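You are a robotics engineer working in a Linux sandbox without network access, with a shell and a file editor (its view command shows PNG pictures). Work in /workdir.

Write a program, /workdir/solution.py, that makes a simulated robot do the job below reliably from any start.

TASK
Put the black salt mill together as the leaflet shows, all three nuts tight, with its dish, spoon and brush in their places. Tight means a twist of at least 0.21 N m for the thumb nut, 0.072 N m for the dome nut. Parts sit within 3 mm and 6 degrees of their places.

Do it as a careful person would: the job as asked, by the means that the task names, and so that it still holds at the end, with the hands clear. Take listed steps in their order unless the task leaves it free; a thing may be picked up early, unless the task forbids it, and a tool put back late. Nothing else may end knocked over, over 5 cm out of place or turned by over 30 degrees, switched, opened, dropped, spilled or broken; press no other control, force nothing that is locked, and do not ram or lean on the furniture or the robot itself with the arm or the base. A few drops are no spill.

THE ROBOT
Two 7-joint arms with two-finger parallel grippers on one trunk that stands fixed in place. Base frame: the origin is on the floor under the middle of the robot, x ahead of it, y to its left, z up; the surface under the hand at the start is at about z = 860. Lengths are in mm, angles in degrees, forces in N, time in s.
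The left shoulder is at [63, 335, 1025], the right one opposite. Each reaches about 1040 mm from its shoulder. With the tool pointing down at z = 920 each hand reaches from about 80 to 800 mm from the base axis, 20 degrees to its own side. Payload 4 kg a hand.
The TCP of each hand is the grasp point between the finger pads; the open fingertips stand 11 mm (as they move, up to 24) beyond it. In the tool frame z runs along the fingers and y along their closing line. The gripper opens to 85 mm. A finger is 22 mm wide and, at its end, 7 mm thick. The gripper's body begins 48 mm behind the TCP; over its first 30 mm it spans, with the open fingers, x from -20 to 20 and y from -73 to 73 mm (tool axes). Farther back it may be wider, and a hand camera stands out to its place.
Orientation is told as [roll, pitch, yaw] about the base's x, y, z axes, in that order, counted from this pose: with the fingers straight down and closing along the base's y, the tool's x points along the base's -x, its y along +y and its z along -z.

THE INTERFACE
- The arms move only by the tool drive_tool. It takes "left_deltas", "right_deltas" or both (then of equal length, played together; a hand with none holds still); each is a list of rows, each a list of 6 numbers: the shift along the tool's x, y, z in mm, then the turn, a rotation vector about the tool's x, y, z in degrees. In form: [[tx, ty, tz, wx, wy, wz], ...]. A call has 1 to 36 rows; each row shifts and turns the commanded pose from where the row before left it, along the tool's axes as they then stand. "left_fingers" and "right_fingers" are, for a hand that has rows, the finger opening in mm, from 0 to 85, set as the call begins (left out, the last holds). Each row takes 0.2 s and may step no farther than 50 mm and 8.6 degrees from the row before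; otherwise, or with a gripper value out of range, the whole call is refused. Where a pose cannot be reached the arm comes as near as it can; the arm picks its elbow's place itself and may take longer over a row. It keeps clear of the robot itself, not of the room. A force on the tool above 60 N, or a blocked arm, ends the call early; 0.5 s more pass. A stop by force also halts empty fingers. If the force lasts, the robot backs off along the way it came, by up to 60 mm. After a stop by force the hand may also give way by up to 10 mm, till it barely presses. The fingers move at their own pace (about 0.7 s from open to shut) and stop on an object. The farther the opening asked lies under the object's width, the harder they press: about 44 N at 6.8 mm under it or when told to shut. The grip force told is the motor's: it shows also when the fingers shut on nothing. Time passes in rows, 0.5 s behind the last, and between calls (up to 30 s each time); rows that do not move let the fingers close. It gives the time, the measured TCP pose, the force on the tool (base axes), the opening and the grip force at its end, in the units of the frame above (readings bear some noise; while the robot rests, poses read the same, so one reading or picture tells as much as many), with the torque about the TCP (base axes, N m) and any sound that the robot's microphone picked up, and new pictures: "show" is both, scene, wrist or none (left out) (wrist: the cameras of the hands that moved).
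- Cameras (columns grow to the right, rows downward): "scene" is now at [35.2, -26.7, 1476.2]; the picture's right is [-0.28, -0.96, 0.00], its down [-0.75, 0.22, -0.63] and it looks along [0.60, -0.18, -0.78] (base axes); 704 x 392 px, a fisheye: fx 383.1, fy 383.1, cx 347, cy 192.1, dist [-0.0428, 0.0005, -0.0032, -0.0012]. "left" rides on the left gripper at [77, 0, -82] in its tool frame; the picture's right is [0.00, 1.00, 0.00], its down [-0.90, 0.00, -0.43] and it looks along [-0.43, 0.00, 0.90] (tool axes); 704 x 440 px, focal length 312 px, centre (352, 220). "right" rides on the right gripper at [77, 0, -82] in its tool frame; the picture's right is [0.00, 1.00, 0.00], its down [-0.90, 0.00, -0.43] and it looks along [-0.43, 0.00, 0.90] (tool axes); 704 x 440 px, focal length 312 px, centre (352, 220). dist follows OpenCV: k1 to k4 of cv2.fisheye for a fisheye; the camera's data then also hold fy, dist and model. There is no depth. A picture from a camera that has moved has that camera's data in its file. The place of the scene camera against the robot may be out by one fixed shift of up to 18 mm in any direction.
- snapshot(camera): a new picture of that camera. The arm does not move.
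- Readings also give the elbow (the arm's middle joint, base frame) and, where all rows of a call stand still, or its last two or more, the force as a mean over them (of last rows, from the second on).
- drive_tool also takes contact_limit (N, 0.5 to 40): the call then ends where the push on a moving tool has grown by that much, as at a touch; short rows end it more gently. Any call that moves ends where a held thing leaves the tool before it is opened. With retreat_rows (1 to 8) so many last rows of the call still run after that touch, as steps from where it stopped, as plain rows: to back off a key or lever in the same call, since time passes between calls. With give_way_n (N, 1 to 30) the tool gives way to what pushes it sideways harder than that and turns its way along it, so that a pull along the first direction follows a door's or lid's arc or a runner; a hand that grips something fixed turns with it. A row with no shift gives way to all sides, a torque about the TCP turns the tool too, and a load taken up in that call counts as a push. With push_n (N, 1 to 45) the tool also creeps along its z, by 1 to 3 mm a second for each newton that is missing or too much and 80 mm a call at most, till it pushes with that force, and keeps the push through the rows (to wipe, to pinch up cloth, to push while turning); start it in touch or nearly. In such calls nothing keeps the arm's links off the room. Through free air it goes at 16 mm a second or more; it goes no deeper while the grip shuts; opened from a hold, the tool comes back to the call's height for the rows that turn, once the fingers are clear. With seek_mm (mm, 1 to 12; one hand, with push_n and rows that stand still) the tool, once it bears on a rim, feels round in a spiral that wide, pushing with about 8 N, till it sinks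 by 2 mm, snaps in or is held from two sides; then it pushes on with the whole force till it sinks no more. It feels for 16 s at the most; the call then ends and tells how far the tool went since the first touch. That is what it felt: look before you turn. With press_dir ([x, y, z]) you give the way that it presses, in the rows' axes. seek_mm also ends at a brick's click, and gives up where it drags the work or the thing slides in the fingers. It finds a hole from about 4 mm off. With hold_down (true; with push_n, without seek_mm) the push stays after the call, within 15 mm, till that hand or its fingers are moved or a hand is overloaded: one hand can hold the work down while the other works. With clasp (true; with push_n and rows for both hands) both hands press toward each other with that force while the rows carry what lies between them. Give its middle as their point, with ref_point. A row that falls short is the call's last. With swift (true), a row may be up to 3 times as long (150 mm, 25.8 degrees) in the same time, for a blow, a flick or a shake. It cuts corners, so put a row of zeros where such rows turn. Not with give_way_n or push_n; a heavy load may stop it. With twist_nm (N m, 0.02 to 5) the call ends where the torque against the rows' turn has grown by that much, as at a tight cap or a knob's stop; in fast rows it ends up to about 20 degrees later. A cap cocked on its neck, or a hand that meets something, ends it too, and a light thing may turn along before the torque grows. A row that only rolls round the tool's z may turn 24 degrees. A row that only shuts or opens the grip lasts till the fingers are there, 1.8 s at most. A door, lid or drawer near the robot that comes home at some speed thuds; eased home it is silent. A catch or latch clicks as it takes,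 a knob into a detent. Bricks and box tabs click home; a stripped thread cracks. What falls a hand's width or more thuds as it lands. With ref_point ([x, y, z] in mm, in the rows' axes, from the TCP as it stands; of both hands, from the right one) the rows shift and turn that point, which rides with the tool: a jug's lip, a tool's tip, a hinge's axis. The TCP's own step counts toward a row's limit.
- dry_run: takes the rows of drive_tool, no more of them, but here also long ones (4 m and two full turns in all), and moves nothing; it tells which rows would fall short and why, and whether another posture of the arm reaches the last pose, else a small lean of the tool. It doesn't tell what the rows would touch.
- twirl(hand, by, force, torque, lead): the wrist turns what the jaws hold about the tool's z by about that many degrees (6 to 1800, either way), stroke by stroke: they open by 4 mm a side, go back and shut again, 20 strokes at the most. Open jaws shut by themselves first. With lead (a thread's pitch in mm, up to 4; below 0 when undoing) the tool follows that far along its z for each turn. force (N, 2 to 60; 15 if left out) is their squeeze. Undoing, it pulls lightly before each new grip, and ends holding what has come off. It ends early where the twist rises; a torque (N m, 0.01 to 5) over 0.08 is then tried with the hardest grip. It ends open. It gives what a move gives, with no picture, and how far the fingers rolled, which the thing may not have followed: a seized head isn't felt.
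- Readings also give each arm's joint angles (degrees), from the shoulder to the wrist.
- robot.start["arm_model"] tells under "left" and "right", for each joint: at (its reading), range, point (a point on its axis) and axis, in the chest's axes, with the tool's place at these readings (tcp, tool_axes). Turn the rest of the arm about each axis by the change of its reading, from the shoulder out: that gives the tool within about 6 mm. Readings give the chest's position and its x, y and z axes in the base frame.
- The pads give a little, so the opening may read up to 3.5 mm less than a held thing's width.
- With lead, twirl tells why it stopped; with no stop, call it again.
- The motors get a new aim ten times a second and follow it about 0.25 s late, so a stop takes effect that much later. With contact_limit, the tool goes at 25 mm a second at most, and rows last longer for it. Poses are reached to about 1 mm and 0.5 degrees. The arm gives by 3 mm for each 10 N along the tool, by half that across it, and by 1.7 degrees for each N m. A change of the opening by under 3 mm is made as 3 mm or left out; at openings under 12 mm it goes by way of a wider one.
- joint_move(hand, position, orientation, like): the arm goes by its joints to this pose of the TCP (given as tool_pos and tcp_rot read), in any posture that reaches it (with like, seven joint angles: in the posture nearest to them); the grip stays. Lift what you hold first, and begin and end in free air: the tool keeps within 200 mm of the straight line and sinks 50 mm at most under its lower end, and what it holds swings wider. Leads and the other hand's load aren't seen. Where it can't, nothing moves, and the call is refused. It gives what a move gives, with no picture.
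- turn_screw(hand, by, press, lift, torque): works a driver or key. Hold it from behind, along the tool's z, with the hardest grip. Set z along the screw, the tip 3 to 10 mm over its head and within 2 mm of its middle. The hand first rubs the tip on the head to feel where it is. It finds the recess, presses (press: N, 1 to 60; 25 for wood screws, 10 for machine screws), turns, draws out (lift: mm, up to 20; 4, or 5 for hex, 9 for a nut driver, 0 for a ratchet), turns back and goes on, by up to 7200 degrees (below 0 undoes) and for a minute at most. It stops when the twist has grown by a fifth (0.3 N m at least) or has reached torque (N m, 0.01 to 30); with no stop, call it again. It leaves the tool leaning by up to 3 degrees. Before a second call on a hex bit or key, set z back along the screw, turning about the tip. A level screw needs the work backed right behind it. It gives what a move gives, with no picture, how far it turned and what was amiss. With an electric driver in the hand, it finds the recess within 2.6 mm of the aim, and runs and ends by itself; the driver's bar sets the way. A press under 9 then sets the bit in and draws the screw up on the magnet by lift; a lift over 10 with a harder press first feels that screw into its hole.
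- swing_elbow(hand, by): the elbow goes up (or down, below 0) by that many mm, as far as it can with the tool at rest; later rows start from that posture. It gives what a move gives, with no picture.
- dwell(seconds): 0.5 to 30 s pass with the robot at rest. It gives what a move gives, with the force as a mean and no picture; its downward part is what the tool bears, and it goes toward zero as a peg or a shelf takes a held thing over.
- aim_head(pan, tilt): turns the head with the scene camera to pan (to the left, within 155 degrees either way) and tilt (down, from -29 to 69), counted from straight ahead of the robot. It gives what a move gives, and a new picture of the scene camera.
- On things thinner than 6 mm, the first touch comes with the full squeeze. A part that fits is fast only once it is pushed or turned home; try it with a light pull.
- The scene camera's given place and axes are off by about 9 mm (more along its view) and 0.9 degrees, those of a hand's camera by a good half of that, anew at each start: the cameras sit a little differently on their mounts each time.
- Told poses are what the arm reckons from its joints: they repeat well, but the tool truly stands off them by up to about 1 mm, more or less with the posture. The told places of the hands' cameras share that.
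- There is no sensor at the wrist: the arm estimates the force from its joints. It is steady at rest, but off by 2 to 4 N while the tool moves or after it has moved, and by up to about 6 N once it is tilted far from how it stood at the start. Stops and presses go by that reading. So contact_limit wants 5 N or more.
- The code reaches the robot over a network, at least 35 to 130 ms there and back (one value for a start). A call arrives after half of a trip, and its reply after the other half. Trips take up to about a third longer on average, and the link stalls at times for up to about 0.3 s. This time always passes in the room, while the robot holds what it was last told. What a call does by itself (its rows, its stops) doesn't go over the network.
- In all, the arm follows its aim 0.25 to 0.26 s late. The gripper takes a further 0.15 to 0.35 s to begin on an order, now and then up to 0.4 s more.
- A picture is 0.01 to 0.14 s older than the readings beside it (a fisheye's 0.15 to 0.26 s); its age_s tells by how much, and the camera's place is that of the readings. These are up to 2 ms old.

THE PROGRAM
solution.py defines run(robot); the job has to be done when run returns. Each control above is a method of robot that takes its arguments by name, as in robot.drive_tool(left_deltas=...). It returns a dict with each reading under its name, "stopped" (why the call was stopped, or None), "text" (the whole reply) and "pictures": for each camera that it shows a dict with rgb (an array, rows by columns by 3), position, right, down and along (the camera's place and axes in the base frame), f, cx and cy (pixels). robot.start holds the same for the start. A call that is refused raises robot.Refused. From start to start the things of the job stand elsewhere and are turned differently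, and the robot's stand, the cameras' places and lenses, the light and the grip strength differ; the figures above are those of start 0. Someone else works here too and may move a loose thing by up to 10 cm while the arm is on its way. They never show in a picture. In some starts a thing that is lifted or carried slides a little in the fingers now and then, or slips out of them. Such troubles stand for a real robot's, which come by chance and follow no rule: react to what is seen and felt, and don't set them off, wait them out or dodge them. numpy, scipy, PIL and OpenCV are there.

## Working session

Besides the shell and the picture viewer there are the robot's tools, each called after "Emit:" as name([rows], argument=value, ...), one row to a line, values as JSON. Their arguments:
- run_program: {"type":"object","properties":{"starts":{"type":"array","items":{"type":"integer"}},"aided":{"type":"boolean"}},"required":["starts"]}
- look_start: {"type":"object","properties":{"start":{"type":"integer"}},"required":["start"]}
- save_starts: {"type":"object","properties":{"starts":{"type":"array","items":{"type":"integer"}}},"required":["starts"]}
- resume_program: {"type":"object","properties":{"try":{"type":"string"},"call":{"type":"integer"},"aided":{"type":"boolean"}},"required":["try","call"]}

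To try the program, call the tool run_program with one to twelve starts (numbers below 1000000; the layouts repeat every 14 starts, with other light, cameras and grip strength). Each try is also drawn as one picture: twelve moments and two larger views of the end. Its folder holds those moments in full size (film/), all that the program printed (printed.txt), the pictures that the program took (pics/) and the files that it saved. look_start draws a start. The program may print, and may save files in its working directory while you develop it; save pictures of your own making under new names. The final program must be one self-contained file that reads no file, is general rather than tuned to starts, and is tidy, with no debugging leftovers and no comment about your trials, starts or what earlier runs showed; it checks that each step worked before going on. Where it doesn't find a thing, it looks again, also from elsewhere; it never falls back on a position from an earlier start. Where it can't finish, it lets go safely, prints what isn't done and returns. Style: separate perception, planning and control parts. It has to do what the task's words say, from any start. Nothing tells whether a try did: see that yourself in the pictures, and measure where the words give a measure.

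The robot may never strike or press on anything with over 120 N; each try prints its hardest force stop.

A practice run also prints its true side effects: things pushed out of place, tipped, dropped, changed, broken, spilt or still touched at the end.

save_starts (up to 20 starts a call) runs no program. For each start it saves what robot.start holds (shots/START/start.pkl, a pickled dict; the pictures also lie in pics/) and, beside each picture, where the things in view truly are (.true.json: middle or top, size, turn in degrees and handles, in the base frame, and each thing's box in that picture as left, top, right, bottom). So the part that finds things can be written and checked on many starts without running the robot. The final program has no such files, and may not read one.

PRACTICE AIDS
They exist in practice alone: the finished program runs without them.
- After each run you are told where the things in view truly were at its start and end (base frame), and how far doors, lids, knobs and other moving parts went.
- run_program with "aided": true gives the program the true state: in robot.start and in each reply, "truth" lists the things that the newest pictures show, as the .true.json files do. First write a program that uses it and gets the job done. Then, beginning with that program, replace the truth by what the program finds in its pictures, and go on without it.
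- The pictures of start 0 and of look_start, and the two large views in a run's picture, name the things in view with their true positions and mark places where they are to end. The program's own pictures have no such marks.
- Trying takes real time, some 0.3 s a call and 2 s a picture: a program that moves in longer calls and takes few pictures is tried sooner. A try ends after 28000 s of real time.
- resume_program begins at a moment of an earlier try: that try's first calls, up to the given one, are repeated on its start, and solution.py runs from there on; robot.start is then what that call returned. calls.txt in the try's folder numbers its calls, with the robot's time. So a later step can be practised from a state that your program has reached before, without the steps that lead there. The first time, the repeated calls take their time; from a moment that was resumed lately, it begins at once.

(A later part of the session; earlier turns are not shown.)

```bash
cd /workdir && cat src/00_head.py src/10_geometry.py src/20_solids.py
```

```text
"""Puts the black salt mill together as its leaflet shows.

The file has five parts: geometry and shapes, perception, planning, control,
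and the job that ties them together. Lengths are in mm, angles in degrees.
"""

import itertools
from collections import Counter
from dataclasses import dataclass, field
from functools import cached_property, lru_cache

import cv2
import numpy as np
from scipy import ndimage
from scipy.spatial import cKDTree
from scipy.spatial.transform import Rotation

# =============================================================================
# Geometry
# =============================================================================

X, Y, Z = np.eye(3)
SIDE = {"left": 1, "right": -1}
FINGERS_DOWN = np.diag([-1.0, 1.0, -1.0])


def sin(angle):
    return np.sin(np.radians(angle))


def cos(angle):
    return np.cos(np.radians(angle))


def norm(vectors):
    return np.linalg.norm(vectors, axis=-1)


def unit(vectors):
    vectors = np.asarray(vectors, float)
    return vectors / np.maximum(norm(vectors), 1e-9)[..., None]


def dot(a, b):
    return (a * b).sum(-1)


def wrap(angle, period=360.0):
    return (angle + period / 2) % period - period / 2


def heading(vector):
    return np.degrees(np.arctan2(vector[1], vector[0]))


def level(angle):
    """The horizontal unit vector with this heading."""
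    return np.array([cos(angle), sin(angle), 0.0])


def angle_between(a, b):
    return np.degrees(np.arccos(np.clip(dot(unit(a), unit(b)), -1, 1)))


def turn(rotation_vector):
    return cv2.Rodrigues(np.radians(np.asarray(rotation_vector, float)))[0]


def turn_vector(matrix):
    return Rotation.from_matrix(matrix).as_rotvec(degrees=True)


def swing(a, b):
    """The smallest rotation that takes direction a to direction b."""
    axis = np.cross(a, b)
    if norm(axis) < 1e-9:
        axis = np.cross(a, X if abs(a[0]) < 0.9 else Y)
    return turn(unit(axis) * angle_between(a, b))


def facing(yaw, lean=0.0, toward=0.0):
    """The tool's axes for a yaw, with the fingers leaning toward a heading."""
    return turn(lean * level(toward - 90)) @ turn(yaw * Z) @ FINGERS_DOWN


def grid(*axes):
    return np.stack(np.meshgrid(*axes, indexing="ij"), -1).reshape(-1, len(axes)).astype(float)


class Pose:
    """A rigid placement: rotation R, then shift p. It may also be a stack of them."""

    def __init__(self, p=(0, 0, 0), R=None):
        self.p = np.array(p, float)
        self.R = np.eye(3) if R is None else R

    def __matmul__(self, other):
        return Pose((self.R @ other.p[..., None])[..., 0] + self.p, self.R @ other.R)

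    def __getitem__(self, index):
        return Pose(self.p[index], self.R[index])

    def __call__(self, points):
        return np.asarray(points) @ self.R.swapaxes(-1, -2) + (self.p if self.p.ndim == 1 else self.p[:, None])

    def local(self, points):
        return (np.asarray(points) - self.p) @ self.R

    def inverse(self):
        return Pose(-self.p @ self.R, self.R.T)

    def shifted(self, shift):
        return Pose(self.p + shift, self.R)

    def turned(self, R, about):
        return Pose(R @ (self.p - about) + about, R @ self.R)

    @property
    def x(self):
        return self.R[..., 0]

    @property
    def y(self):
        return self.R[..., 1]

    @property
    def z(self):
        return self.R[..., 2]


def stack(poses):
    return Pose([pose.p for pose in poses], np.array([pose.R for pose in poses]))


# =============================================================================
# Shapes
# =============================================================================
# A solid gives its edges as rows of (point, tangent, normal, other normal,
# sharp) and its skin as rows of (point, normal, material).

WALNUT, BLACK, BRASS, STEEL, GLASS, PALE, TABLE = range(7)


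def spread(length, step):
    """Evenly spaced fractions of a length, about one step apart."""
    count = max(1, round(length / step))
    return (np.arange(count) + 0.5) / count


class Lathe:
    """A solid of revolution. The (radius, height) outline runs counter-clockwise."""

    FACET = 10.0
    SHARP = 40.0

    def __init__(self, material, outline, at=(0, 0)):
        self.material = material
        self.outline = np.array(outline, float)
        self.at = np.array([*at, 0.0])
        self.sides = np.roll(self.outline, -1, 0) - self.outline
        self.normals = unit(self.sides[:, ::-1] * [1, -1])

    @staticmethod
    def _spin(pair, angles):
        return np.c_[pair[0] * cos(angles), pair[0] * sin(angles), np.full(len(angles), pair[1])]

    def edges(self, step):
        rows = []
        facets = np.arange(0, 360, self.FACET)
        for corner, side, normal, before in zip(self.outline, self.sides, self.normals,
                                                np.roll(self.normals, 1, 0)):
            if corner[0] > 0:
                a = 360 * spread(2 * np.pi * corner[0], step)
                sharp = np.full(len(a), angle_between(normal, before) > self.SHARP)
                rows.append(np.c_[self._spin(corner, a) + self.at, self._spin((1, 0), a + 90),
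                                  self._spin(before, a), self._spin(normal, a), sharp])
            if side[1] and corner[0] + side[0] / 2 > 0:
                for part in spread(norm(side), step):
                    rows.append(np.c_[self._spin(corner + part * side, facets) + self.at,
                                      self._spin(unit(side), facets),
                                      self._spin(normal, facets - self.FACET / 2),
                                      self._spin(normal, facets + self.FACET / 2), 0 * facets])
        return np.vstack(rows)

    def skin(self, step):
        rows = []
        for corner, side, normal in zip(self.outline, self.sides, self.normals):
            for point in corner + spread(norm(side), step)[:, None] * side:
                if point[0] > 0:
                    a = 360 * spread(2 * np.pi * point[0], step)
                    rows.append(np.c_[self._spin(point, a) + self.at, self._spin(normal, a),
                                      np.full(len(a), self.material)])
        return np.vstack(rows)

    def contains(self, points):
        radius, height = norm(points[:, :2] - self.at[:2]), points[:, 2]
        inside = np.zeros(len(points), bool)
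        for (r, z), (dr, dz) in zip(self.outline, self.sides):
            if dz:
                inside ^= ((z > height) != (z + dz > height)) & (radius < r + (height - z) * dr / dz)
        return inside


def tube(material, outer, inner, bottom, top, at=(0, 0)):
    return Lathe(material, [(inner, bottom), (outer, bottom), (outer, top), (inner, top)], at)


class Block:
    """A box along the axes; each hole is a solid cut out of it from face to face.

    Rounded edges show farther inside, by the bevel.
    """

    def __init__(self, material, low, high, holes=(), bevel=0.2):
        self.material, self.bevel = material, bevel
        self.middle = (np.array(high) + low) / 2
        self.half = (np.array(high) - low) / 2
        self.holes = holes

    def edges(self, step):
        rows = []
        for (a, b, c), s, t in itertools.product(((X, Y, Z), (Y, Z, X), (Z, X, Y)), (-1, 1), (-1, 1)):
            along = 2 * spread(2 * self.half @ a, step)[:, None] - 1
            points = self.middle + (self.half - self.bevel) * (along * a + s * b + t * c)
            rows.append(np.c_[points, np.tile([*a, *(s * b), *(t * c), 1], (len(points), 1))])
        for hole in self.holes:
            rims = hole.edges(step)
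            rims = rims[np.abs(rims[:, 5]) < 0.5]
            rims[:, [6, 7, 9, 10]] *= -1
            rows.append(rims)
        return np.vstack(rows)

    def skin(self, step):
        rows = []
        for axis, sign in itertools.product(range(3), (-1, 1)):
            spans = [[sign] if k == axis else 2 * spread(2 * self.half[k], step) - 1 for k in range(3)]
            points = self.middle + self.half * grid(*spans)
            normal = sign * np.eye(3)[axis]
            points = points[self.contains(points - 0.1 * normal)]
            rows.append(np.c_[points, np.tile([*normal, self.material], (len(points), 1))])
        return np.vstack(rows)

    def contains(self, points):
        inside = (np.abs(points - self.middle) < self.half).all(1)
        for hole in self.holes:
            inside &= ~hole.contains(points)
        return inside


class Warped:
    """A solid that is stretched and turned by a matrix, then shifted."""

    def __init__(self, solid, matrix, shift):
        self.solid, self.material = solid, solid.material
        self.matrix, self.inverse, self.shift = np.array(matrix, float), np.linalg.inv(matrix), shift

    def edges(self, step):
        rows = self.solid.edges(step)
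        return np.c_[rows[:, :3] @ self.matrix.T + self.shift, unit(rows[:, 3:6] @ self.matrix.T),
                     unit(rows[:, 6:9] @ self.inverse), unit(rows[:, 9:12] @ self.inverse), rows[:, 12]]

    def skin(self, step):
        rows = self.solid.skin(step)
        return np.c_[rows[:, :3] @ self.matrix.T + self.shift, unit(rows[:, 3:6] @ self.inverse), rows[:, 6]]

    def contains(self, points):
        return self.solid.contains((points - self.shift) @ self.inverse.T)


class Shape:
    """The solids of one thing, in its own frame: z up from the middle of its foot.

    It looks the same after a turn by its period about z (0 if it is round), and upside
    down if it is reversible. Its own hole in a board takes it in by the depth sunk.
    """

    def __init__(self, *solids, step=2.0, period=0, reversible=False, sunk=0):
        self.solids, self.material = solids, solids[0].material
        self.step, self.period, self.reversible, self.sunk = step, period, reversible, sunk

    def _uncovered(self, rows_of, outward):
        kept = []
        for solid in self.solids:
            rows = rows_of(solid)
            for other in self.solids:
                if other is not solid:
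                    rows = rows[~other.contains(rows[:, :3] + 0.7 * outward(rows))]
            kept.append(rows)
        return np.vstack(kept)

    @cached_property
    def edges(self):
        return self._uncovered(lambda s: s.edges(self.step), lambda r: unit(r[:, 6:9] + r[:, 9:12]))

    @cached_property
    def skin(self):
        return self._uncovered(lambda s: s.skin(1.5 * self.step), lambda r: r[:, 3:6])

    @cached_property
    def cloud(self):
        return np.vstack([self.skin[:, :3], self.edges[self.edges[:, 12] > 0, :3]])

    @cached_property
    def low(self):
        return self.edges[:, :3].min(0)

    @cached_property
    def high(self):
        return self.edges[:, :3].max(0)

    @cached_property
    def middle(self):
        return (self.low + self.high) / 2

    @cached_property
    def radius(self):
        return norm(self.cloud - self.middle).max()

    @cached_property
    def _voxels(self):
        cell = self.step / 3
        counts = np.ceil((self.high - self.low) / cell).astype(int)
        centres = self.low + cell * (grid(*map(np.arange, counts)) + 0.5)
        filled = np.zeros(len(centres), bool)
        for solid in self.solids:
            if solid.material != GLASS:
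                filled |= solid.contains(centres)
        return cell, np.pad(filled.reshape(counts), 1)

    def hides(self, points, eye):
        """Which points the opaque solids hide from the eye (all in the shape's frame)."""
        cell, filled = self._voxels
        rays = unit(eye - points)
        enter, leave = box_span(points - self.middle, rays, (self.high - self.low) / 2)
        enter, leave = np.maximum(enter, 1.0), np.minimum(leave, norm(eye - points))
        hidden = enter < leave
        if hidden.any():
            length = (leave - enter)[hidden]
            depth = enter[hidden, None] + length[:, None] * spread(length.max(), self.step)
            cells = (points[hidden, None] + depth[..., None] * rays[hidden, None] - self.low) / cell + 1
            hidden[hidden] = filled[tuple(cells.astype(int).T)].any(0)
        return hidden

    def outline(self, eye):
        """The edges that show from the eye, and which of them border on the background."""
        edges = self.edges
        sight = eye - edges[:, :3]
        first, second = dot(edges[:, 6:9], sight) > 0, dot(edges[:, 9:12], sight) > 0
        shown = (first != second) | (first & (edges[:, 12] > 0))
        edges, rim = edges[shown], (first != second)[shown]
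        lifted = edges[:, :3] + 0.4 * self.step * unit(edges[:, 6:9] + edges[:, 9:12])
        free = ~self.hides(lifted, eye)
        return edges[free], rim[free]

    def face(self, eye):
        """The skin that shows from the eye."""
        skin = self.skin[dot(self.skin[:, 3:6], unit(eye - self.skin[:, :3])) > 0.3]
        return skin[~self.hides(skin[:, :3] + 0.4 * self.step * skin[:, 3:6], eye)]


def box_span(origins, rays, half):
    """How far along each ray it enters and leaves a box about the origin."""
    rays = np.where(np.abs(rays) < 1e-9, 1e-9, rays)
    a, b = (-half - origins) / rays, (half - origins) / rays
    return np.minimum(a, b).max(-1), np.maximum(a, b).min(-1)


def box_gap(points, half):
    """How far each point is from a box about the origin; below zero inside it."""
    beyond = np.abs(points) - half
    return norm(np.maximum(beyond, 0)) + np.minimum(beyond.max(-1), 0)
```

```bash
cd /workdir && cat src/22_parts.py src/25_gripper.py
```

```text
PLATE_TOP, RING_WIDTH, STUD_X, CUP_X, CUP_Y, CRANK_ARM = 14.0, 67.4, 68.0, 45.0, 54.0, 57.0

SHAPES = {
    "board": Shape(Block(PALE, (-145, -120, 0), (145, 120, 18)), step=6),
    "base": Shape(
        Block(BLACK, (-95, -50, 0), (95, 68, PLATE_TOP), bevel=1),
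        tube(BRASS, RING_WIDTH / 2, 29.8, PLATE_TOP, 18.5),
        *[tube(STEEL, 3.7, 0, PLATE_TOP, 95, (side * STUD_X, 0)) for side in (-1, 1)],
        *[tube(BRASS, 10, 6.3, PLATE_TOP, 32.5, (side * CUP_X, CUP_Y)) for side in (-1, 1)],
        step=3, period=360),
    "dish": Shape(
        Lathe(GLASS, [(0, 0), (28.6, 0), (28.6, 34.5), (25.2, 34.5), (25.2, 4), (0, 4)]), step=2.5),
    "pillar": Shape(tube(WALNUT, 11.3, 4.5, 0, 52), reversible=True),
    "bridge": Shape(
        Block(WALNUT, (-85, -27, 0), (85, 27, 12),
              [tube(WALNUT, radius, 0, 0, 12, (x, 0)) for radius, x in ((16.6, 0), (4.5, -STUD_X), (4.5, STUD_X))]),
        step=2.5, period=180, reversible=True),
    "thumb nut": Shape(Lathe(BRASS, [(4, 0), (8.5, 0), (8.5, 4.3), (14.7, 4.3), (14.7, 14), (4, 14)]), step=1.6),
    "burr ring": Shape(Lathe(STEEL, [(10.5, 0), (15.7, 0), (15.7, 12), (21, 12), (21, 20), (10.5, 20)])),
    "shaft": Shape(
        Lathe(STEEL, [(0, 0), (10, 0), (10, 15.5), (13.9, 15.5), (13.9, 18.4), (4.8, 31.5), (4.8, 74), (0, 74)]),
        Block(STEEL, (-3.1, -3.1, 74), (3.1, 3.1, 83.5)), tube(STEEL, 2.4, 0, 83.5, 94.3),
        step=1.6, period=90, sunk=12),
    "hopper": Shape(
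        tube(GLASS, 24.9, 21.5, 0, 46), tube(BRASS, 25.3, 24.9, 0, 6.5), tube(BRASS, 25.3, 24.9, 39.5, 46),
        step=2.5, reversible=True),
    "cover": Shape(Lathe(WALNUT, [(5.1, 0), (21, 0), (21, 7.2), (26.8, 7.2), (26.8, 17), (5.1, 17)])),
    "spacer": Shape(tube(BRASS, 9.7, 5.4, 0, 9.8), step=1.4, reversible=True),
    "crank": Shape(
        Block(BLACK, (-9, -9, 0), (9, 9, 10), [Block(BLACK, (-3.4, -3.4, -0.1), (3.4, 3.4, 10.1))]),
        Block(BLACK, (9, -6.2, 1), (63.8, 6.2, 8.8), bevel=0.4), tube(STEEL, 2.7, 0, 8.8, 27.7, (CRANK_ARM, 0)),
        step=1.6, period=360),
    "grip": Shape(
        Lathe(WALNUT, [(3.5, 0), (7.7, 0), (7.7, 18.8), (10.8, 20.3), (11.7, 22.7), (11.7, 28.8), (10.4, 31),
                       (7, 33.2), (0, 33.2), (0, 22), (3.5, 22)]), step=1.6),
    "dome nut": Shape(
        Lathe(BRASS, [(3, 0), (10.7, 0), (10.7, 12), (9.1, 14.8), (7, 17.4), (4, 18.8), (0, 19.3), (0, 12),
                      (3, 12)]), step=1.4),
    "spoon": Shape(
        Lathe(WALNUT, [(0, 0), (6, 0), (5.9, 30), (5.2, 57), (3.5, 59), (0, 59)]), tube(STEEL, 2, 0, 59, 71),
        Warped(Lathe(STEEL, [(0, 0), (12.5, 0), (8, 3), (0, 4.3)]),
               [(1, 0, 0), (0, 0, 1), (0, -1.44, 0)], (0, -1.2, 88.3)), period=360, sunk=14),
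    "brush": Shape(
        Lathe(WALNUT, [(0, 0), (6, 0), (5.6, 55), (4, 59), (0, 59)]),
        Lathe(BRASS, [(0, 59), (5.2, 59), (6.5, 72), (0, 72)]),
        Lathe(PALE, [(0, 72), (6, 72), (8.8, 88), (8.7, 95), (5.5, 99), (0, 99)]), sunk=14),
}


@dataclass(eq=False)
class Body:
    """A thing of a known shape at a place."""

    kind: str
    pose: Pose
    score: float = 0.0

    @property
    def shape(self):
        return SHAPES[self.kind]

    @property
    def middle(self):
        return self.pose(self.shape.middle)

    @property
    def cloud(self):
        return self.pose(self.shape.cloud)

    @property
    def tilt(self):
        return angle_between(self.pose.z, Z)

    @property
    def upright(self):
        return abs(wrap(self.tilt, 180 if self.shape.reversible else 360)) < 2.5


def by_score(body):
    return body.score


def clouds(bodies):
    return np.vstack([np.zeros((0, 3)), *(body.cloud for body in bodies)])


def moved(bodies, motion):
    return [Body(body.kind, motion @ body.pose, body.score) for body in bodies]


@dataclass(frozen=True)
class Thread:
    """How a nut goes on: its pitch, how far it has to run down, and the squeeze and twist for it."""

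    pitch: float
    run: float
    squeeze: float
    torque: float


@dataclass(frozen=True)
class Step:
    """A part's seat in the frame of the part that guides it, and from how far above the two engage."""

    kind: str
    guide: str
    seat: tuple
    entry: float
    thread: Thread = None


LEAFLET = (
    Step("dish", "base", (0, 0, PLATE_TOP), 5),
    *[Step("pillar", "base", (side * STUD_X, 0, PLATE_TOP), 82) for side in (-1, 1)],
    Step("bridge", "base", (0, 0, 66), 30),
    *[Step("thumb nut", "base", (side * STUD_X, 0, 78), 18, Thread(1.25, 7.5, 25, 0.34)) for side in (-1, 1)],
    Step("burr ring", "bridge", (0, 0, 0), 12),
    Step("shaft", "burr ring", (0, 0, 5), 15),
    Step("hopper", "burr ring", (0, 0, 12), 20),
    Step("cover", "shaft", (0, 0, 46), 49),
    Step("spacer", "shaft", (0, 0, 63), 32),
    Step("crank", "shaft", (0, 0, 73.5), 22),
    Step("grip", "crank", (CRANK_ARM, 0, 9.5), 19),
    Step("dome nut", "shaft", (0, 0, 84), 11, Thread(0.8, 4, 15, 0.13)),
    Step("spoon", "base", (-CUP_X, CUP_Y, PLATE_TOP), 19),
    Step("brush", "base", (CUP_X, CUP_Y, PLATE_TOP), 19),
)


def fingertip(opening):
    """How far the fingertips stand beyond the TCP: the fingers swing on 57 mm links."""
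    return np.sqrt(57.15 ** 2 - (opening / 2 - 5.5) ** 2) - 32.55


class Gripper:
    """The hand at one opening, as boxes in the tool's frame."""

    HALF_PAD = 11.0

    def __init__(self, opening):
        gap, tip = opening / 2, fingertip(opening)
        finger = [((-11, gap, tip - 20), (11, gap + 7.5, tip)),
                  ((-11, gap, tip - 38), (11, gap + 10, tip - 20)),
                  ((-19.5, gap + 1, tip - 53), (19.5, gap + 30, tip - 38)),
                  ((-19.5, 0.6 * gap + 1, tip - 68), (19.5, gap + 32, tip - 53)),
                  ((-20, 0.3 * gap + 3, -78), (20, 62 + 0.26 * gap, tip - 62))]
        mirrored = [((x0, -y1, z0), (x1, -y0, z1)) for (x0, y0, z0), (x1, y1, z1) in finger]
        palm = [((-20, -40, -78), (20, 40, -48))]
        rest = [((-38, -42, -145), (38, 42, -72)),
                ((-47, -47, -350), (47, 47, -140)),
                ((30, -18, -125), (108, 18, -68)),
                ((30, -48, -180), (80, 48, -135))]
        low, high = np.array(finger + mirrored + palm + rest, float).transpose(1, 0, 2)
        self.middles, self.halves = (low + high) / 2, (high - low) / 2
        self.in_view = slice(0, len(finger + mirrored + palm))
        self.berths = np.interp(high[:, 2], (-70, tip - 20), (3, 0))

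    def corners(self, margin=0.0):
        return self.middles[:, None] + (self.halves[:, None] + margin) * grid(*[(-1, 1)] * 3)

    def finger_corners(self, margin):
        return self.corners(margin)[self.in_view]

    @cached_property
    def cloud(self):
        return np.vstack([Block(BLACK, middle - half + 2, middle + half - 2).skin(min(0.6 * max(half), 22))[:, :3]
                          for middle, half in zip(self.middles, self.halves)])

    def touches(self, points, margin):
        """Whether one of the points (in the tool's frame) is within a margin of the hand."""
        return (np.abs(points[:, None] - self.middles) < self.halves + self.berths[:, None] + margin).all(-1).any()

    def clearance(self, points, way):
        """How near the hand comes to the points as it leaves along a way between the pads (all in the tool's frame).

        The second figure takes what lies right under the hand less seriously.
        """
        side = self.middles[:, 1] >= 0
        axes = np.c_[np.cross(Y, way), Y, -np.copysign(X, way), -np.copysign(Z, way)]
        middles = np.float32(self.middles[side] @ axes)
        halves = np.float32(self.halves[side] @ np.abs(axes) + self.berths[side, None])
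        points = np.float32(points[np.abs(points[:, 1]) < 85] @ axes)
        points[:, 1] = np.abs(points[:, 1])
        gaps = np.ascontiguousarray(points.T)[:, None] - middles.T[..., None]
        gaps[:2] = np.abs(gaps[:2])
        gaps -= halves.T[..., None]
        gaps = gaps[:, gaps.max(0) < 5].T
        return gaps.max(1).min(initial=5), (gaps - 3 * way @ axes).max(1).min(initial=5)

    def hides(self, points, eye, margin=0.7):
        """Which points the fingers hide from the eye (all in the tool's frame)."""
        enter, leave = box_span(eye - self.middles[self.in_view], (points - eye)[:, None],
                                self.halves[self.in_view] + margin)
        return ((enter < leave) & (enter < 1) & (leave > 0)).any(1)


@lru_cache(maxsize=None)
def _gripper(half_millimetres):
    return Gripper(half_millimetres / 2)


def gripper(opening):
    return _gripper(round(2 * opening))
```

```bash
cd /workdir && cat src/30_camera.py src/34_fit.py src/36_bench.py
```

```text
# =============================================================================
# Perception: pictures and the cameras' true mounts
# =============================================================================

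DIRECTIONS = 8

# Each material's colours, from shade to glare, as lab() gives them.
PALETTE = {
    WALNUT: [(14, 16, 19), (30, 23, 32), (52, 28, 43), (62, 17, 22)],
    BLACK: [(10, 1, 4), (33, 8, 15), (36, 1, 2), (52, 3, 0)],
    BRASS: [(14, 9, 27), (30, 17, 54), (55, 18, 83), (78, 6, 95), (94, -9, 60)],
    STEEL: [(30, 5, 18), (55, 8, 30), (78, 3, 12), (99, 0, 0)],
    GLASS: [(48, -13, 24), (70, -15, 28), (86, -15, 18)],
    PALE: [(72, 10, 40), (85, 5, 33), (99, -3, 14)],
    TABLE: [(58, 22, 70), (75, 15, 80), (90, -2, 72), (93, 0, 48)],
}


@lru_cache(maxsize=None)
def material_table():
    """For each colour, in steps of 4, how likely each material is."""
    weights = [0.7, 1.5, 0.8]
    colours = lab(grid(*[np.arange(2, 256, 4)] * 3)[None])[0] * weights
    likely = []
    for stops in PALETTE.values():
        shades = np.vstack([np.linspace(a, b, 8) for a, b in itertools.pairwise(stops)])
        likely.append((1 + (cKDTree(shades * weights).query(colours)[0] / 18) ** 2) ** -4)
    return np.float32(likely / (np.sum(likely, 0) + 0.002)).T.reshape(64, 64, 64, -1)


@dataclass
class Lens:
    """A hand's camera: its told mount on the tool, and how it truly differs from that."""

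    mount: Pose
    offset: Pose = field(default_factory=Pose)
    zoom: float = 1.0
    reading_bias: np.ndarray = field(default_factory=lambda: np.zeros(3))


def told_pose(picture):
    axes = np.c_[picture["right"], picture["down"], picture["along"]]
    return Pose(picture["position"], Rotation.from_matrix(axes).as_matrix())


class View:
    """One picture of a hand's camera, with the tool's pose and opening as they read."""

    def __init__(self, picture, hand, reading, opening, lens):
        self.rgb = np.ascontiguousarray(picture["rgb"])
        self.hand, self.reading, self.opening, self.lens = hand, reading, opening, lens
        self.told, self.told_focal = told_pose(picture), picture["f"]
        self.centre = np.array([picture["cx"], picture["cy"]]) - 0.5
        self.size = np.array(self.rgb.shape[1::-1])
        self.correct()

    def correct(self, sag=Pose()):
        self.pose = self.told @ self.lens.offset @ sag
        self.tool = self.pose @ (self.lens.mount @ self.lens.offset).inverse()
        self.focal = self.told_focal * self.lens.zoom

    def project(self, points):
        local = self.pose.local(points)
        return self.centre + self.focal * local[..., :2] / np.maximum(local[..., 2:], 1.0)

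    def rays(self, pixels):
        flat = (pixels - self.centre) / self.focal
        return np.c_[flat, np.ones(len(flat))] @ self.pose.R.T

    def frames(self, pixels, border=2):
        return ((pixels > border) & (pixels < self.size - 1 - border)).all(-1)

    def shows(self, points):
        """Which points lie in the picture and beside the hand's own fingers."""
        pixels = self.project(points)
        return self.frames(pixels) & (sample(self.beside_hand, pixels) > 0)

    @cached_property
    def beside_hand(self):
        mask = np.full(self.rgb.shape[:2], 255, np.uint8)
        for corners in gripper(self.opening).finger_corners(margin=3.0):
            pixels = np.clip(self.project(self.tool(corners)), -3000, 3000)
            cv2.fillConvexPoly(mask, cv2.convexHull(pixels.astype(np.int32)), 0)
        return mask

    @cached_property
    def gradients(self):
        """The products xx, xy, yy of the colour's gradients."""
        colours = cv2.GaussianBlur(lab(self.rgb), (0, 0), 0.6)
        gx, gy = (cv2.Scharr(colours, -1, dx, 1 - dx, scale=1 / 32) for dx in (1, 0))
        return np.dstack([dot(gx, gx), dot(gx, gy), dot(gy, gy)])

    @cached_property
    def _even_gradients(self):
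        """The gradients, with all clear edges equally strong and faint ones left out."""
        even = self.gradients / (self.gradients[..., ::2].sum(-1, keepdims=True) + 4.0 ** 2)
        return even * even[..., ::2].sum(-1, keepdims=True) * (self.beside_hand[..., None] > 0)

    @cached_property
    def busy(self):
        """How much each neighbourhood holds edges of several directions (0 to 255)."""
        xx, xy, yy = cv2.split(cv2.GaussianBlur(self._even_gradients, (0, 0), 9))
        return np.uint8(np.clip(1500 * (xx + yy - np.hypot(xx - yy, 2 * xy)), 0, 255))

    @cached_property
    def cues(self):
        """Layers in percent: how likely each material is, then how much an edge of each direction stands out."""
        likely = material_table()[tuple(cv2.split(cv2.GaussianBlur(self.rgb, (0, 0), 1) >> 2))]
        xx, xy, yy = cv2.split(self._even_gradients)
        edges = np.array([cv2.dilate(np.maximum(2.5 * ((xx - yy) * cos(a) + 2 * xy * sin(a)) - 1.5 * (xx + yy), 0),
                                     np.ones((5, 5))) for a in np.arange(0, 360, 360 / DIRECTIONS)])
        layers = [*cv2.split(likely), *(edges - edges.mean(0))]
        return np.int8([100 * cv2.GaussianBlur(layer, (0, 0), 1) * (self.beside_hand > 0) for layer in layers])

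    def edges_across(self, pixels, normals, reach):
        """Offsets and strengths (0 to 1) of the edges met along each pixel's normal."""
        steps = np.arange(-reach - 1, reach + 2.0)
        xx, xy, yy = np.moveaxis(sample(self.gradients, pixels[:, None] + steps[:, None] * normals[:, None]), -1, 0)
        u, v = normals.T[..., None]
        energy = np.maximum(xx * u * u + 2 * xy * u * v + yy * v * v, 1e-6)
        strength = energy / (energy + 4.0 ** 2) * (energy / (xx + yy + 1e-6)) ** 3
        height = np.log(energy + 1)
        rise, fall = height[:, 1:-1] - height[:, :-2], height[:, 1:-1] - height[:, 2:]
        peak = (rise > 0) & (fall >= 0)
        return steps[1:-1] + peak * (rise - fall) / np.where(peak, 2 * (rise + fall), 1), peak * strength[:, 1:-1]


def lab(rgb):
    """Lightness and two hue axes. Hue is stressed, so that shadows count for less."""
    return cv2.cvtColor(np.float32(rgb) / 255, cv2.COLOR_RGB2Lab) * np.float32([1, 1.5, 1.5])


def sample(image, pixels):
    """The image's values at pixels of any array shape, interpolated."""
    flat = np.asarray(pixels, np.float32).reshape(-1, 2)
    width = min(max(len(flat), 1), 4096)
    padded = np.zeros((max(-(-len(flat) // width), 1) * width, 2), np.float32)
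    padded[:len(flat)] = flat
    values = cv2.remap(image, padded.reshape(-1, width, 2), None, cv2.INTER_LINEAR,
                       borderMode=cv2.BORDER_REPLICATE)
    return values.reshape(len(padded), -1)[:len(flat)].reshape(np.shape(pixels)[:-1] + image.shape[2:])


def match_features(views):
    """Rows of (view, other view, pixel, other pixel) for spots that two views share."""
    sift = cv2.SIFT_create(1500, contrastThreshold=0.012, enable_precise_upscale=True)
    found = []
    for view in views:
        mask = cv2.erode(view.beside_hand, np.ones((45, 45), np.uint8))
        spots, looks = sift.detectAndCompute(cv2.cvtColor(view.rgb, cv2.COLOR_RGB2GRAY), mask)
        looks = np.sqrt(looks / looks.sum(1, keepdims=True)) if len(spots) > 2 else None
        found.append((np.array([spot.pt for spot in spots]), looks))
    rows = []
    for i, j in itertools.combinations(range(len(views)), 2):
        baseline = views[j].pose.p - views[i].pose.p
        if not 40 < norm(baseline) < 380 or found[i][1] is None or found[j][1] is None:
            continue
        distance = 1 - found[i][1] @ found[j][1].T
        best, nearest = distance.argmin(1), np.partition(distance, 1, axis=1)
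        good = (nearest[:, 0] < 0.6 * nearest[:, 1]) & (distance.argmin(0)[best] == np.arange(len(best)))
        here, there = found[i][0][good], found[j][0][best[good]]
        planes = unit(np.cross(views[i].rays(here), baseline))
        good = np.abs(dot(planes, unit(views[j].rays(there)))) < 0.1
        rows.append(np.c_[np.tile([i, j], (good.sum(), 1)), here[good], there[good]])
    return np.vstack(rows)


def settle_mount(views):
    """Splits what one hand's views tell into the camera's mount and a fixed error of the TCP reading."""
    lens = views[0].lens
    terms = np.vstack([np.c_[view.reading.R, np.eye(3)] for view in views])
    gaps = np.concatenate([view.told.p - view.reading.p for view in views])
    place, lens.reading_bias = np.linalg.lstsq(terms, gaps, rcond=None)[0].reshape(2, 3)
    axes = Rotation.from_matrix([view.reading.R.T @ view.told.R for view in views]).mean()
    lens.mount = Pose(place, axes.as_matrix())


def calibrate(views, matches):
    """Finds each camera's true mount and each view's sag, so that matched rays meet.

    Returns the median miss in pixels.
    """
    for hand in SIDE:
        settle_mount([view for view in views if view.hand == hand])
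    first, second = matches[:, :2].T.astype(int)
    side = np.array([list(SIDE).index(view.hand) for view in views])
    told_R = np.array([view.told.R for view in views])
    told_p = np.array([view.told.p for view in views])
    focal, centre = views[0].told_focal, views[0].centre
    leeway = np.r_[np.tile([20, 20, 20, 3, 3, 3, 0.002], 2), np.tile([0.7] * 3 + [0.1] * 3, len(views))]

    def misses(x):
        mounts, sags = x[:14].reshape(2, 7)[side], x[14:].reshape(-1, 6)
        R = told_R @ Rotation.from_rotvec(mounts[:, 3:6] + sags[:, 3:], degrees=True).as_matrix()
        p = told_p + np.einsum("nij,nj->ni", told_R, mounts[:, :3] + sags[:, :3])
        a, b = (np.einsum("nij,nj->ni", R[k], np.c_[pixels - centre, focal * (1 + mounts[k, 6])])
                for k, pixels in ((first, matches[:, 2:4]), (second, matches[:, 4:6])))
        baseline = p[second] - p[first]
        slopes = [np.einsum("nji,nj->ni", R[k], np.cross(ray, baseline))[:, :2]
                  for k, ray in ((first, b), (second, a))]
        return dot(np.cross(a, b), baseline) / norm(np.hstack(slopes))

    x = np.zeros(len(leeway))
    for scale, count in [(s, 14) for s in (10, 5, 2, 1, 0.6)] + [(0.4, len(x))] * 3:
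        miss = misses(x)
        slope = np.array([(misses(x + 1e-5 * e) - miss) / 1e-5 for e in np.eye(len(x))[:count]])
        weighted, stiffness = slope / (1 + (miss / scale) ** 2), leeway[:count] ** -2
        x[:count] -= np.linalg.solve(weighted @ slope.T + np.diag(stiffness),
                                     weighted @ miss + stiffness * x[:count])
    for view, mount, sag in zip(views, x[:14].reshape(2, 7)[side], x[14:].reshape(-1, 6)):
        view.lens.offset, view.lens.zoom = Pose(mount[:3], turn(mount[3:6])), 1 + mount[6]
        view.correct(Pose(sag[:3], turn(sag[3:])))
    return np.median(np.abs(misses(x)))


def triangulate(views, matches):
    """The matched spots whose rays meet cleanly, as points in the room."""
    points = []
    for i, j in np.unique(matches[:, :2], axis=0).astype(int):
        rows = matches[(matches[:, 0] == i) & (matches[:, 1] == j)]
        a, b = unit(views[i].rays(rows[:, 2:4])), unit(views[j].rays(rows[:, 4:6]))
        across, baseline = np.cross(a, b), views[j].pose.p - views[i].pose.p
        depth = dot(np.cross(baseline, b), across) / np.maximum(dot(across, across), 1e-9)
        met = views[i].pose.p + depth[:, None] * a
        good = (norm(views[j].project(met) - rows[:, 4:6]) < 0.8) & (norm(across) > 0.15) & (depth > 100)
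        points.append(met[good])
    return np.vstack(points)


# =============================================================================
# Perception: fitting a shape's outline to pictures
# =============================================================================

def in_sight(view, points, others):
    """Which points the view shows, behind neither the fingers nor other bodies."""
    eye = view.pose.p
    seen = view.frames(view.project(points), 4)
    seen &= ~gripper(view.opening).hides(view.tool.local(points), view.tool.local(eye))
    if seen.any():
        middle = points.mean(0)
        extent, ray = norm(points - middle).max(), unit(middle - eye)
        for other in others:
            if norm(np.cross(other.middle - eye, ray)) < extent + other.shape.radius:
                seen &= ~other.shape.hides(other.pose.local(points - 1.5 * ray), other.pose.local(eye))
    return seen


class Trace:
    """The picture edges that lie across the outline of some bodies in one view."""

    def __init__(self, bodies, view, others, pivot, reach):
        points, tangents, weights = [], [], []
        for body in bodies:
            edges, rim = body.shape.outline(body.pose.local(view.pose.p))
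            at = body.pose(edges[:, :3])
            seen = in_sight(view, at, [b for b in (*bodies, *others) if b is not body])
            points.append(at[seen])
            tangents.append(edges[seen, 3:6] @ body.pose.R.T)
            weights.append(np.where(rim[seen], 1.0, 0.5) * body.shape.step)
        self.points, self.weights = np.vstack(points), np.concatenate(weights)
        local = view.pose.local(self.points)
        self.pixels = view.project(self.points)
        along = view.project(self.points + np.vstack(tangents)) - self.pixels
        self.weights *= norm(along)
        across = unit(along[:, ::-1] * [-1, 1])
        pull = np.c_[across, -dot(across, local[:, :2]) / local[:, 2]] * view.focal / local[:, 2:]
        pull = pull @ view.pose.R.T
        self.slopes = np.c_[pull, np.radians(np.cross(self.points - pivot, pull))]
        self.offsets, self.strengths = view.edges_across(self.pixels, across, reach)


def stiffness(shift, spin, axes=np.eye(3)):
    """How firmly a pose is known, from its leeway along and about three axes."""
    both = np.kron(np.eye(2), axes)
    return both @ np.diag(np.r_[np.broadcast_to(shift, 3), np.broadcast_to(spin, 3)] ** -2.0) @ both.T


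FREE = stiffness(20, 30)
STANDING = stiffness((20, 20, 0.15), (0.1, 0.1, 30))
SLIDING = stiffness((20, 20, 0.003), (0.003, 0.003, 30))
SHIFTING = stiffness((3, 3, 0.003), 0.003)
WIDE = (5.0, 3.0, 1.5, 0.8)


def fit(bodies, views, prior=FREE, others=(), blurs=(3.0, 1.5, 0.8)):
    """Moves the bodies as one until their outline lies on the pictures' edges.

    Returns the motion and the share of the outline that has then found an edge.
    """
    pivot, x = bodies[0].middle, np.zeros(6)
    motion, share = Pose(), 0.0
    for blur in blurs if views else ():
        traces = [Trace(moved(bodies, motion), view, others, pivot + x[:3], round(2.5 * blur + 1)) for view in views]
        slopes, offsets, strengths, weights = (np.concatenate([getattr(t, name) for t in traces])
                                               for name in ("slopes", "offsets", "strengths", "weights"))
        if weights.sum() < 15:
            return motion, 0.0
        step = np.zeros(6)
        for _ in range(8):
            gaps = offsets - (slopes @ step)[:, None]
            votes = strengths * np.exp(-0.5 * (gaps / blur) ** 2)
            share = votes.max(1) @ weights / weights.sum()
            votes *= (0.3 * weights / (votes.sum(1) + 0.2) / blur ** 2)[:, None]
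            step += np.linalg.solve((slopes.T * votes.sum(1)) @ slopes + prior,
                                    slopes.T @ dot(votes, gaps) - prior @ (x + step))
        motion = motion.turned(turn(step[3:]), pivot + x[:3]).shifted(step[:3])
        x += step
    return motion, share


def refit(body, views, prior=FREE, others=(), blurs=(3.0, 1.5, 0.8)):
    motion, share = fit([body], views, prior, others, blurs)
    return Body(body.kind, motion @ body.pose, share)


# =============================================================================
# Perception: the table, the boards and the mill's base
# =============================================================================

class Chart:
    """The grid on which the table is mapped, seen from above."""

    CELL = 3.0
    CORNER = np.array([240.0, -750.0])
    SIZE = (240, 500)

    @classmethod
    def points(cls, height):
        flat = cls.place(np.moveaxis(np.indices(cls.SIZE), 0, -1))
        return np.dstack([flat, np.broadcast_to(height, cls.SIZE)])

    @classmethod
    def place(cls, cells):
        return cls.CORNER + cls.CELL * np.asarray(cells)

    @classmethod
    def cells(cls, points):
        cells = np.rint((np.asarray(points)[..., :2] - cls.CORNER) / cls.CELL).astype(int)
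        return tuple(np.moveaxis(np.clip(cells, 0, np.array(cls.SIZE) - 1), -1, 0))

    @classmethod
    def distance_to(cls, points):
        empty = np.ones(cls.SIZE, bool)
        empty[cls.cells(points)] = False
        return cls.depth(empty)

    @classmethod
    def depth(cls, region):
        """How far each cell lies inside the region."""
        return cls.CELL * cv2.distanceTransform(np.uint8(region), cv2.DIST_L2, 5)


def nearest_views(views, point, count):
    return sorted((view for view in views if view.shows(point)), key=lambda view: norm(view.pose.p - point))[:count]


def majority(layers, shown):
    """The median over the views that show a cell, or zero where none does."""
    ordered = np.sort(np.where(shown, layers, np.inf), 0)
    return np.nan_to_num(np.take_along_axis(ordered, shown.sum(0)[None] // 2, 0)[0], posinf=0)


def find_slabs(views, kind, table, tint, count, riders=()):
    """The boards or the base: rectangles that have more of a tint than what surrounds them.

    The riders are bodies that stand on the slab, in its frame.
    """
    def fitted(pose, near):
        motion, share = fit([Body(kind, pose), *moved(riders, pose)], near, STANDING, blurs=WIDE)
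        return Body(kind, motion @ pose, share)

    slab = SHAPES[kind].solids[0]
    points = Chart.points(table + 2 * slab.half[2])
    shown = np.array([view.shows(points) & (norm(points - view.pose.p) < 600) for view in views])
    picture = majority([sample(view.rgb, view.project(points)) @ np.float32(tint) for view in views], shown)
    reach = int(norm(slab.half) / Chart.CELL) + 6
    around = Chart.CELL * grid(*[np.arange(-reach, reach + 1)] * 2, [0])
    yaws = np.arange(0, 180, 2.0)
    contrast = []
    for yaw in yaws:
        outside = (np.abs(around @ turn(yaw * Z)) - slab.half)[:, :2].max(1).reshape(2 * reach + 1, -1)
        inner, outer = np.abs(outside + 5) < 5, np.abs(outside - 5) < 5
        contrast.append(cv2.filter2D(picture, -1, inner / inner.sum() - outer / outer.sum()))
    contrast, found = np.array(contrast) * (Chart.depth(shown.any(0)) > slab.half[1]), []
    for _ in range(count + 2):
        best, *cell = np.unravel_index(contrast.argmax(), contrast.shape)
        middle = np.r_[Chart.place(cell), table + slab.half[2]]
        guesses = [Pose(middle, turn((yaws[best] + flip) * Z)) @ Pose(-slab.middle) for flip in (0, 180)]
        found.append(max((fitted(guess, nearest_views(views, middle, 8)) for guess in guesses), key=by_score))
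        contrast[:, norm(points - middle) < 2 * slab.half[1]] = 0
    return [body for body in sorted(found, key=by_score)[-count:] if body.score > 0.3]


def find_walls(points, table):
    """The leaflet and whatever else stands tall behind the work, each as a sheet of points with room to spare."""
    points = points[points[:, 2] > table + 25]
    points = points[cKDTree(points).query(points, 6)[0][:, -1] < 20]
    patches = ndimage.label(Chart.distance_to(points) < 24)[0][Chart.cells(points)]
    walls = [np.zeros((0, 3))]
    for patch in np.flatnonzero(np.bincount(patches) > 25):
        face = points[patches == patch]
        for _ in range(3):
            slopes = np.linalg.lstsq(np.c_[face[:, 1:], np.ones(len(face))], face[:, 0], rcond=None)[0]
            misses = np.abs(face @ [-1, *slopes[:2]] + slopes[2])
            face = face[misses < 3 * np.median(misses) + 2]
        if np.ptp(face[:, 1]) > 220 or face[:, 0].min() > 850:
            sheet = grid(np.arange(face[:, 1].min() - 45, face[:, 1].max() + 50, 5), np.arange(table, table + 280, 4))
            walls.append(np.c_[sheet @ slopes[:2] + slopes[2] - 4, sheet])
    return np.vstack(walls)


class Ground:
    """The level surfaces on which things rest: the table, and the slabs on it."""

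    def __init__(self, table, slabs):
        self.table, self.slabs = table, slabs
        self.boxes = [(slab.pose @ Pose(slab.shape.solids[0].middle), slab.shape.solids[0].half) for slab in slabs]
        self.height = np.full(Chart.SIZE, table)
        self.surface = np.zeros(Chart.SIZE, int)
        for number, (pose, half) in enumerate(self.boxes, 1):
            inside = (np.abs(pose.local(Chart.points(pose.p[2]))) < half).all(-1)
            self.height[inside], self.surface[inside] = pose.p[2] + half[2], number

    def levels_near(self, point, reach):
        around = point[:2] + grid(*[np.linspace(-reach, reach, 7)] * 2)
        return np.unique(self.height[Chart.cells(around)])

    def clearance(self, points):
        """How far each point is from the table and the slabs; below zero inside them."""
        gaps = [box_gap(pose.local(points), half) for pose, half in self.boxes]
        return np.min([points[..., 2] - self.table, *gaps], 0)
```

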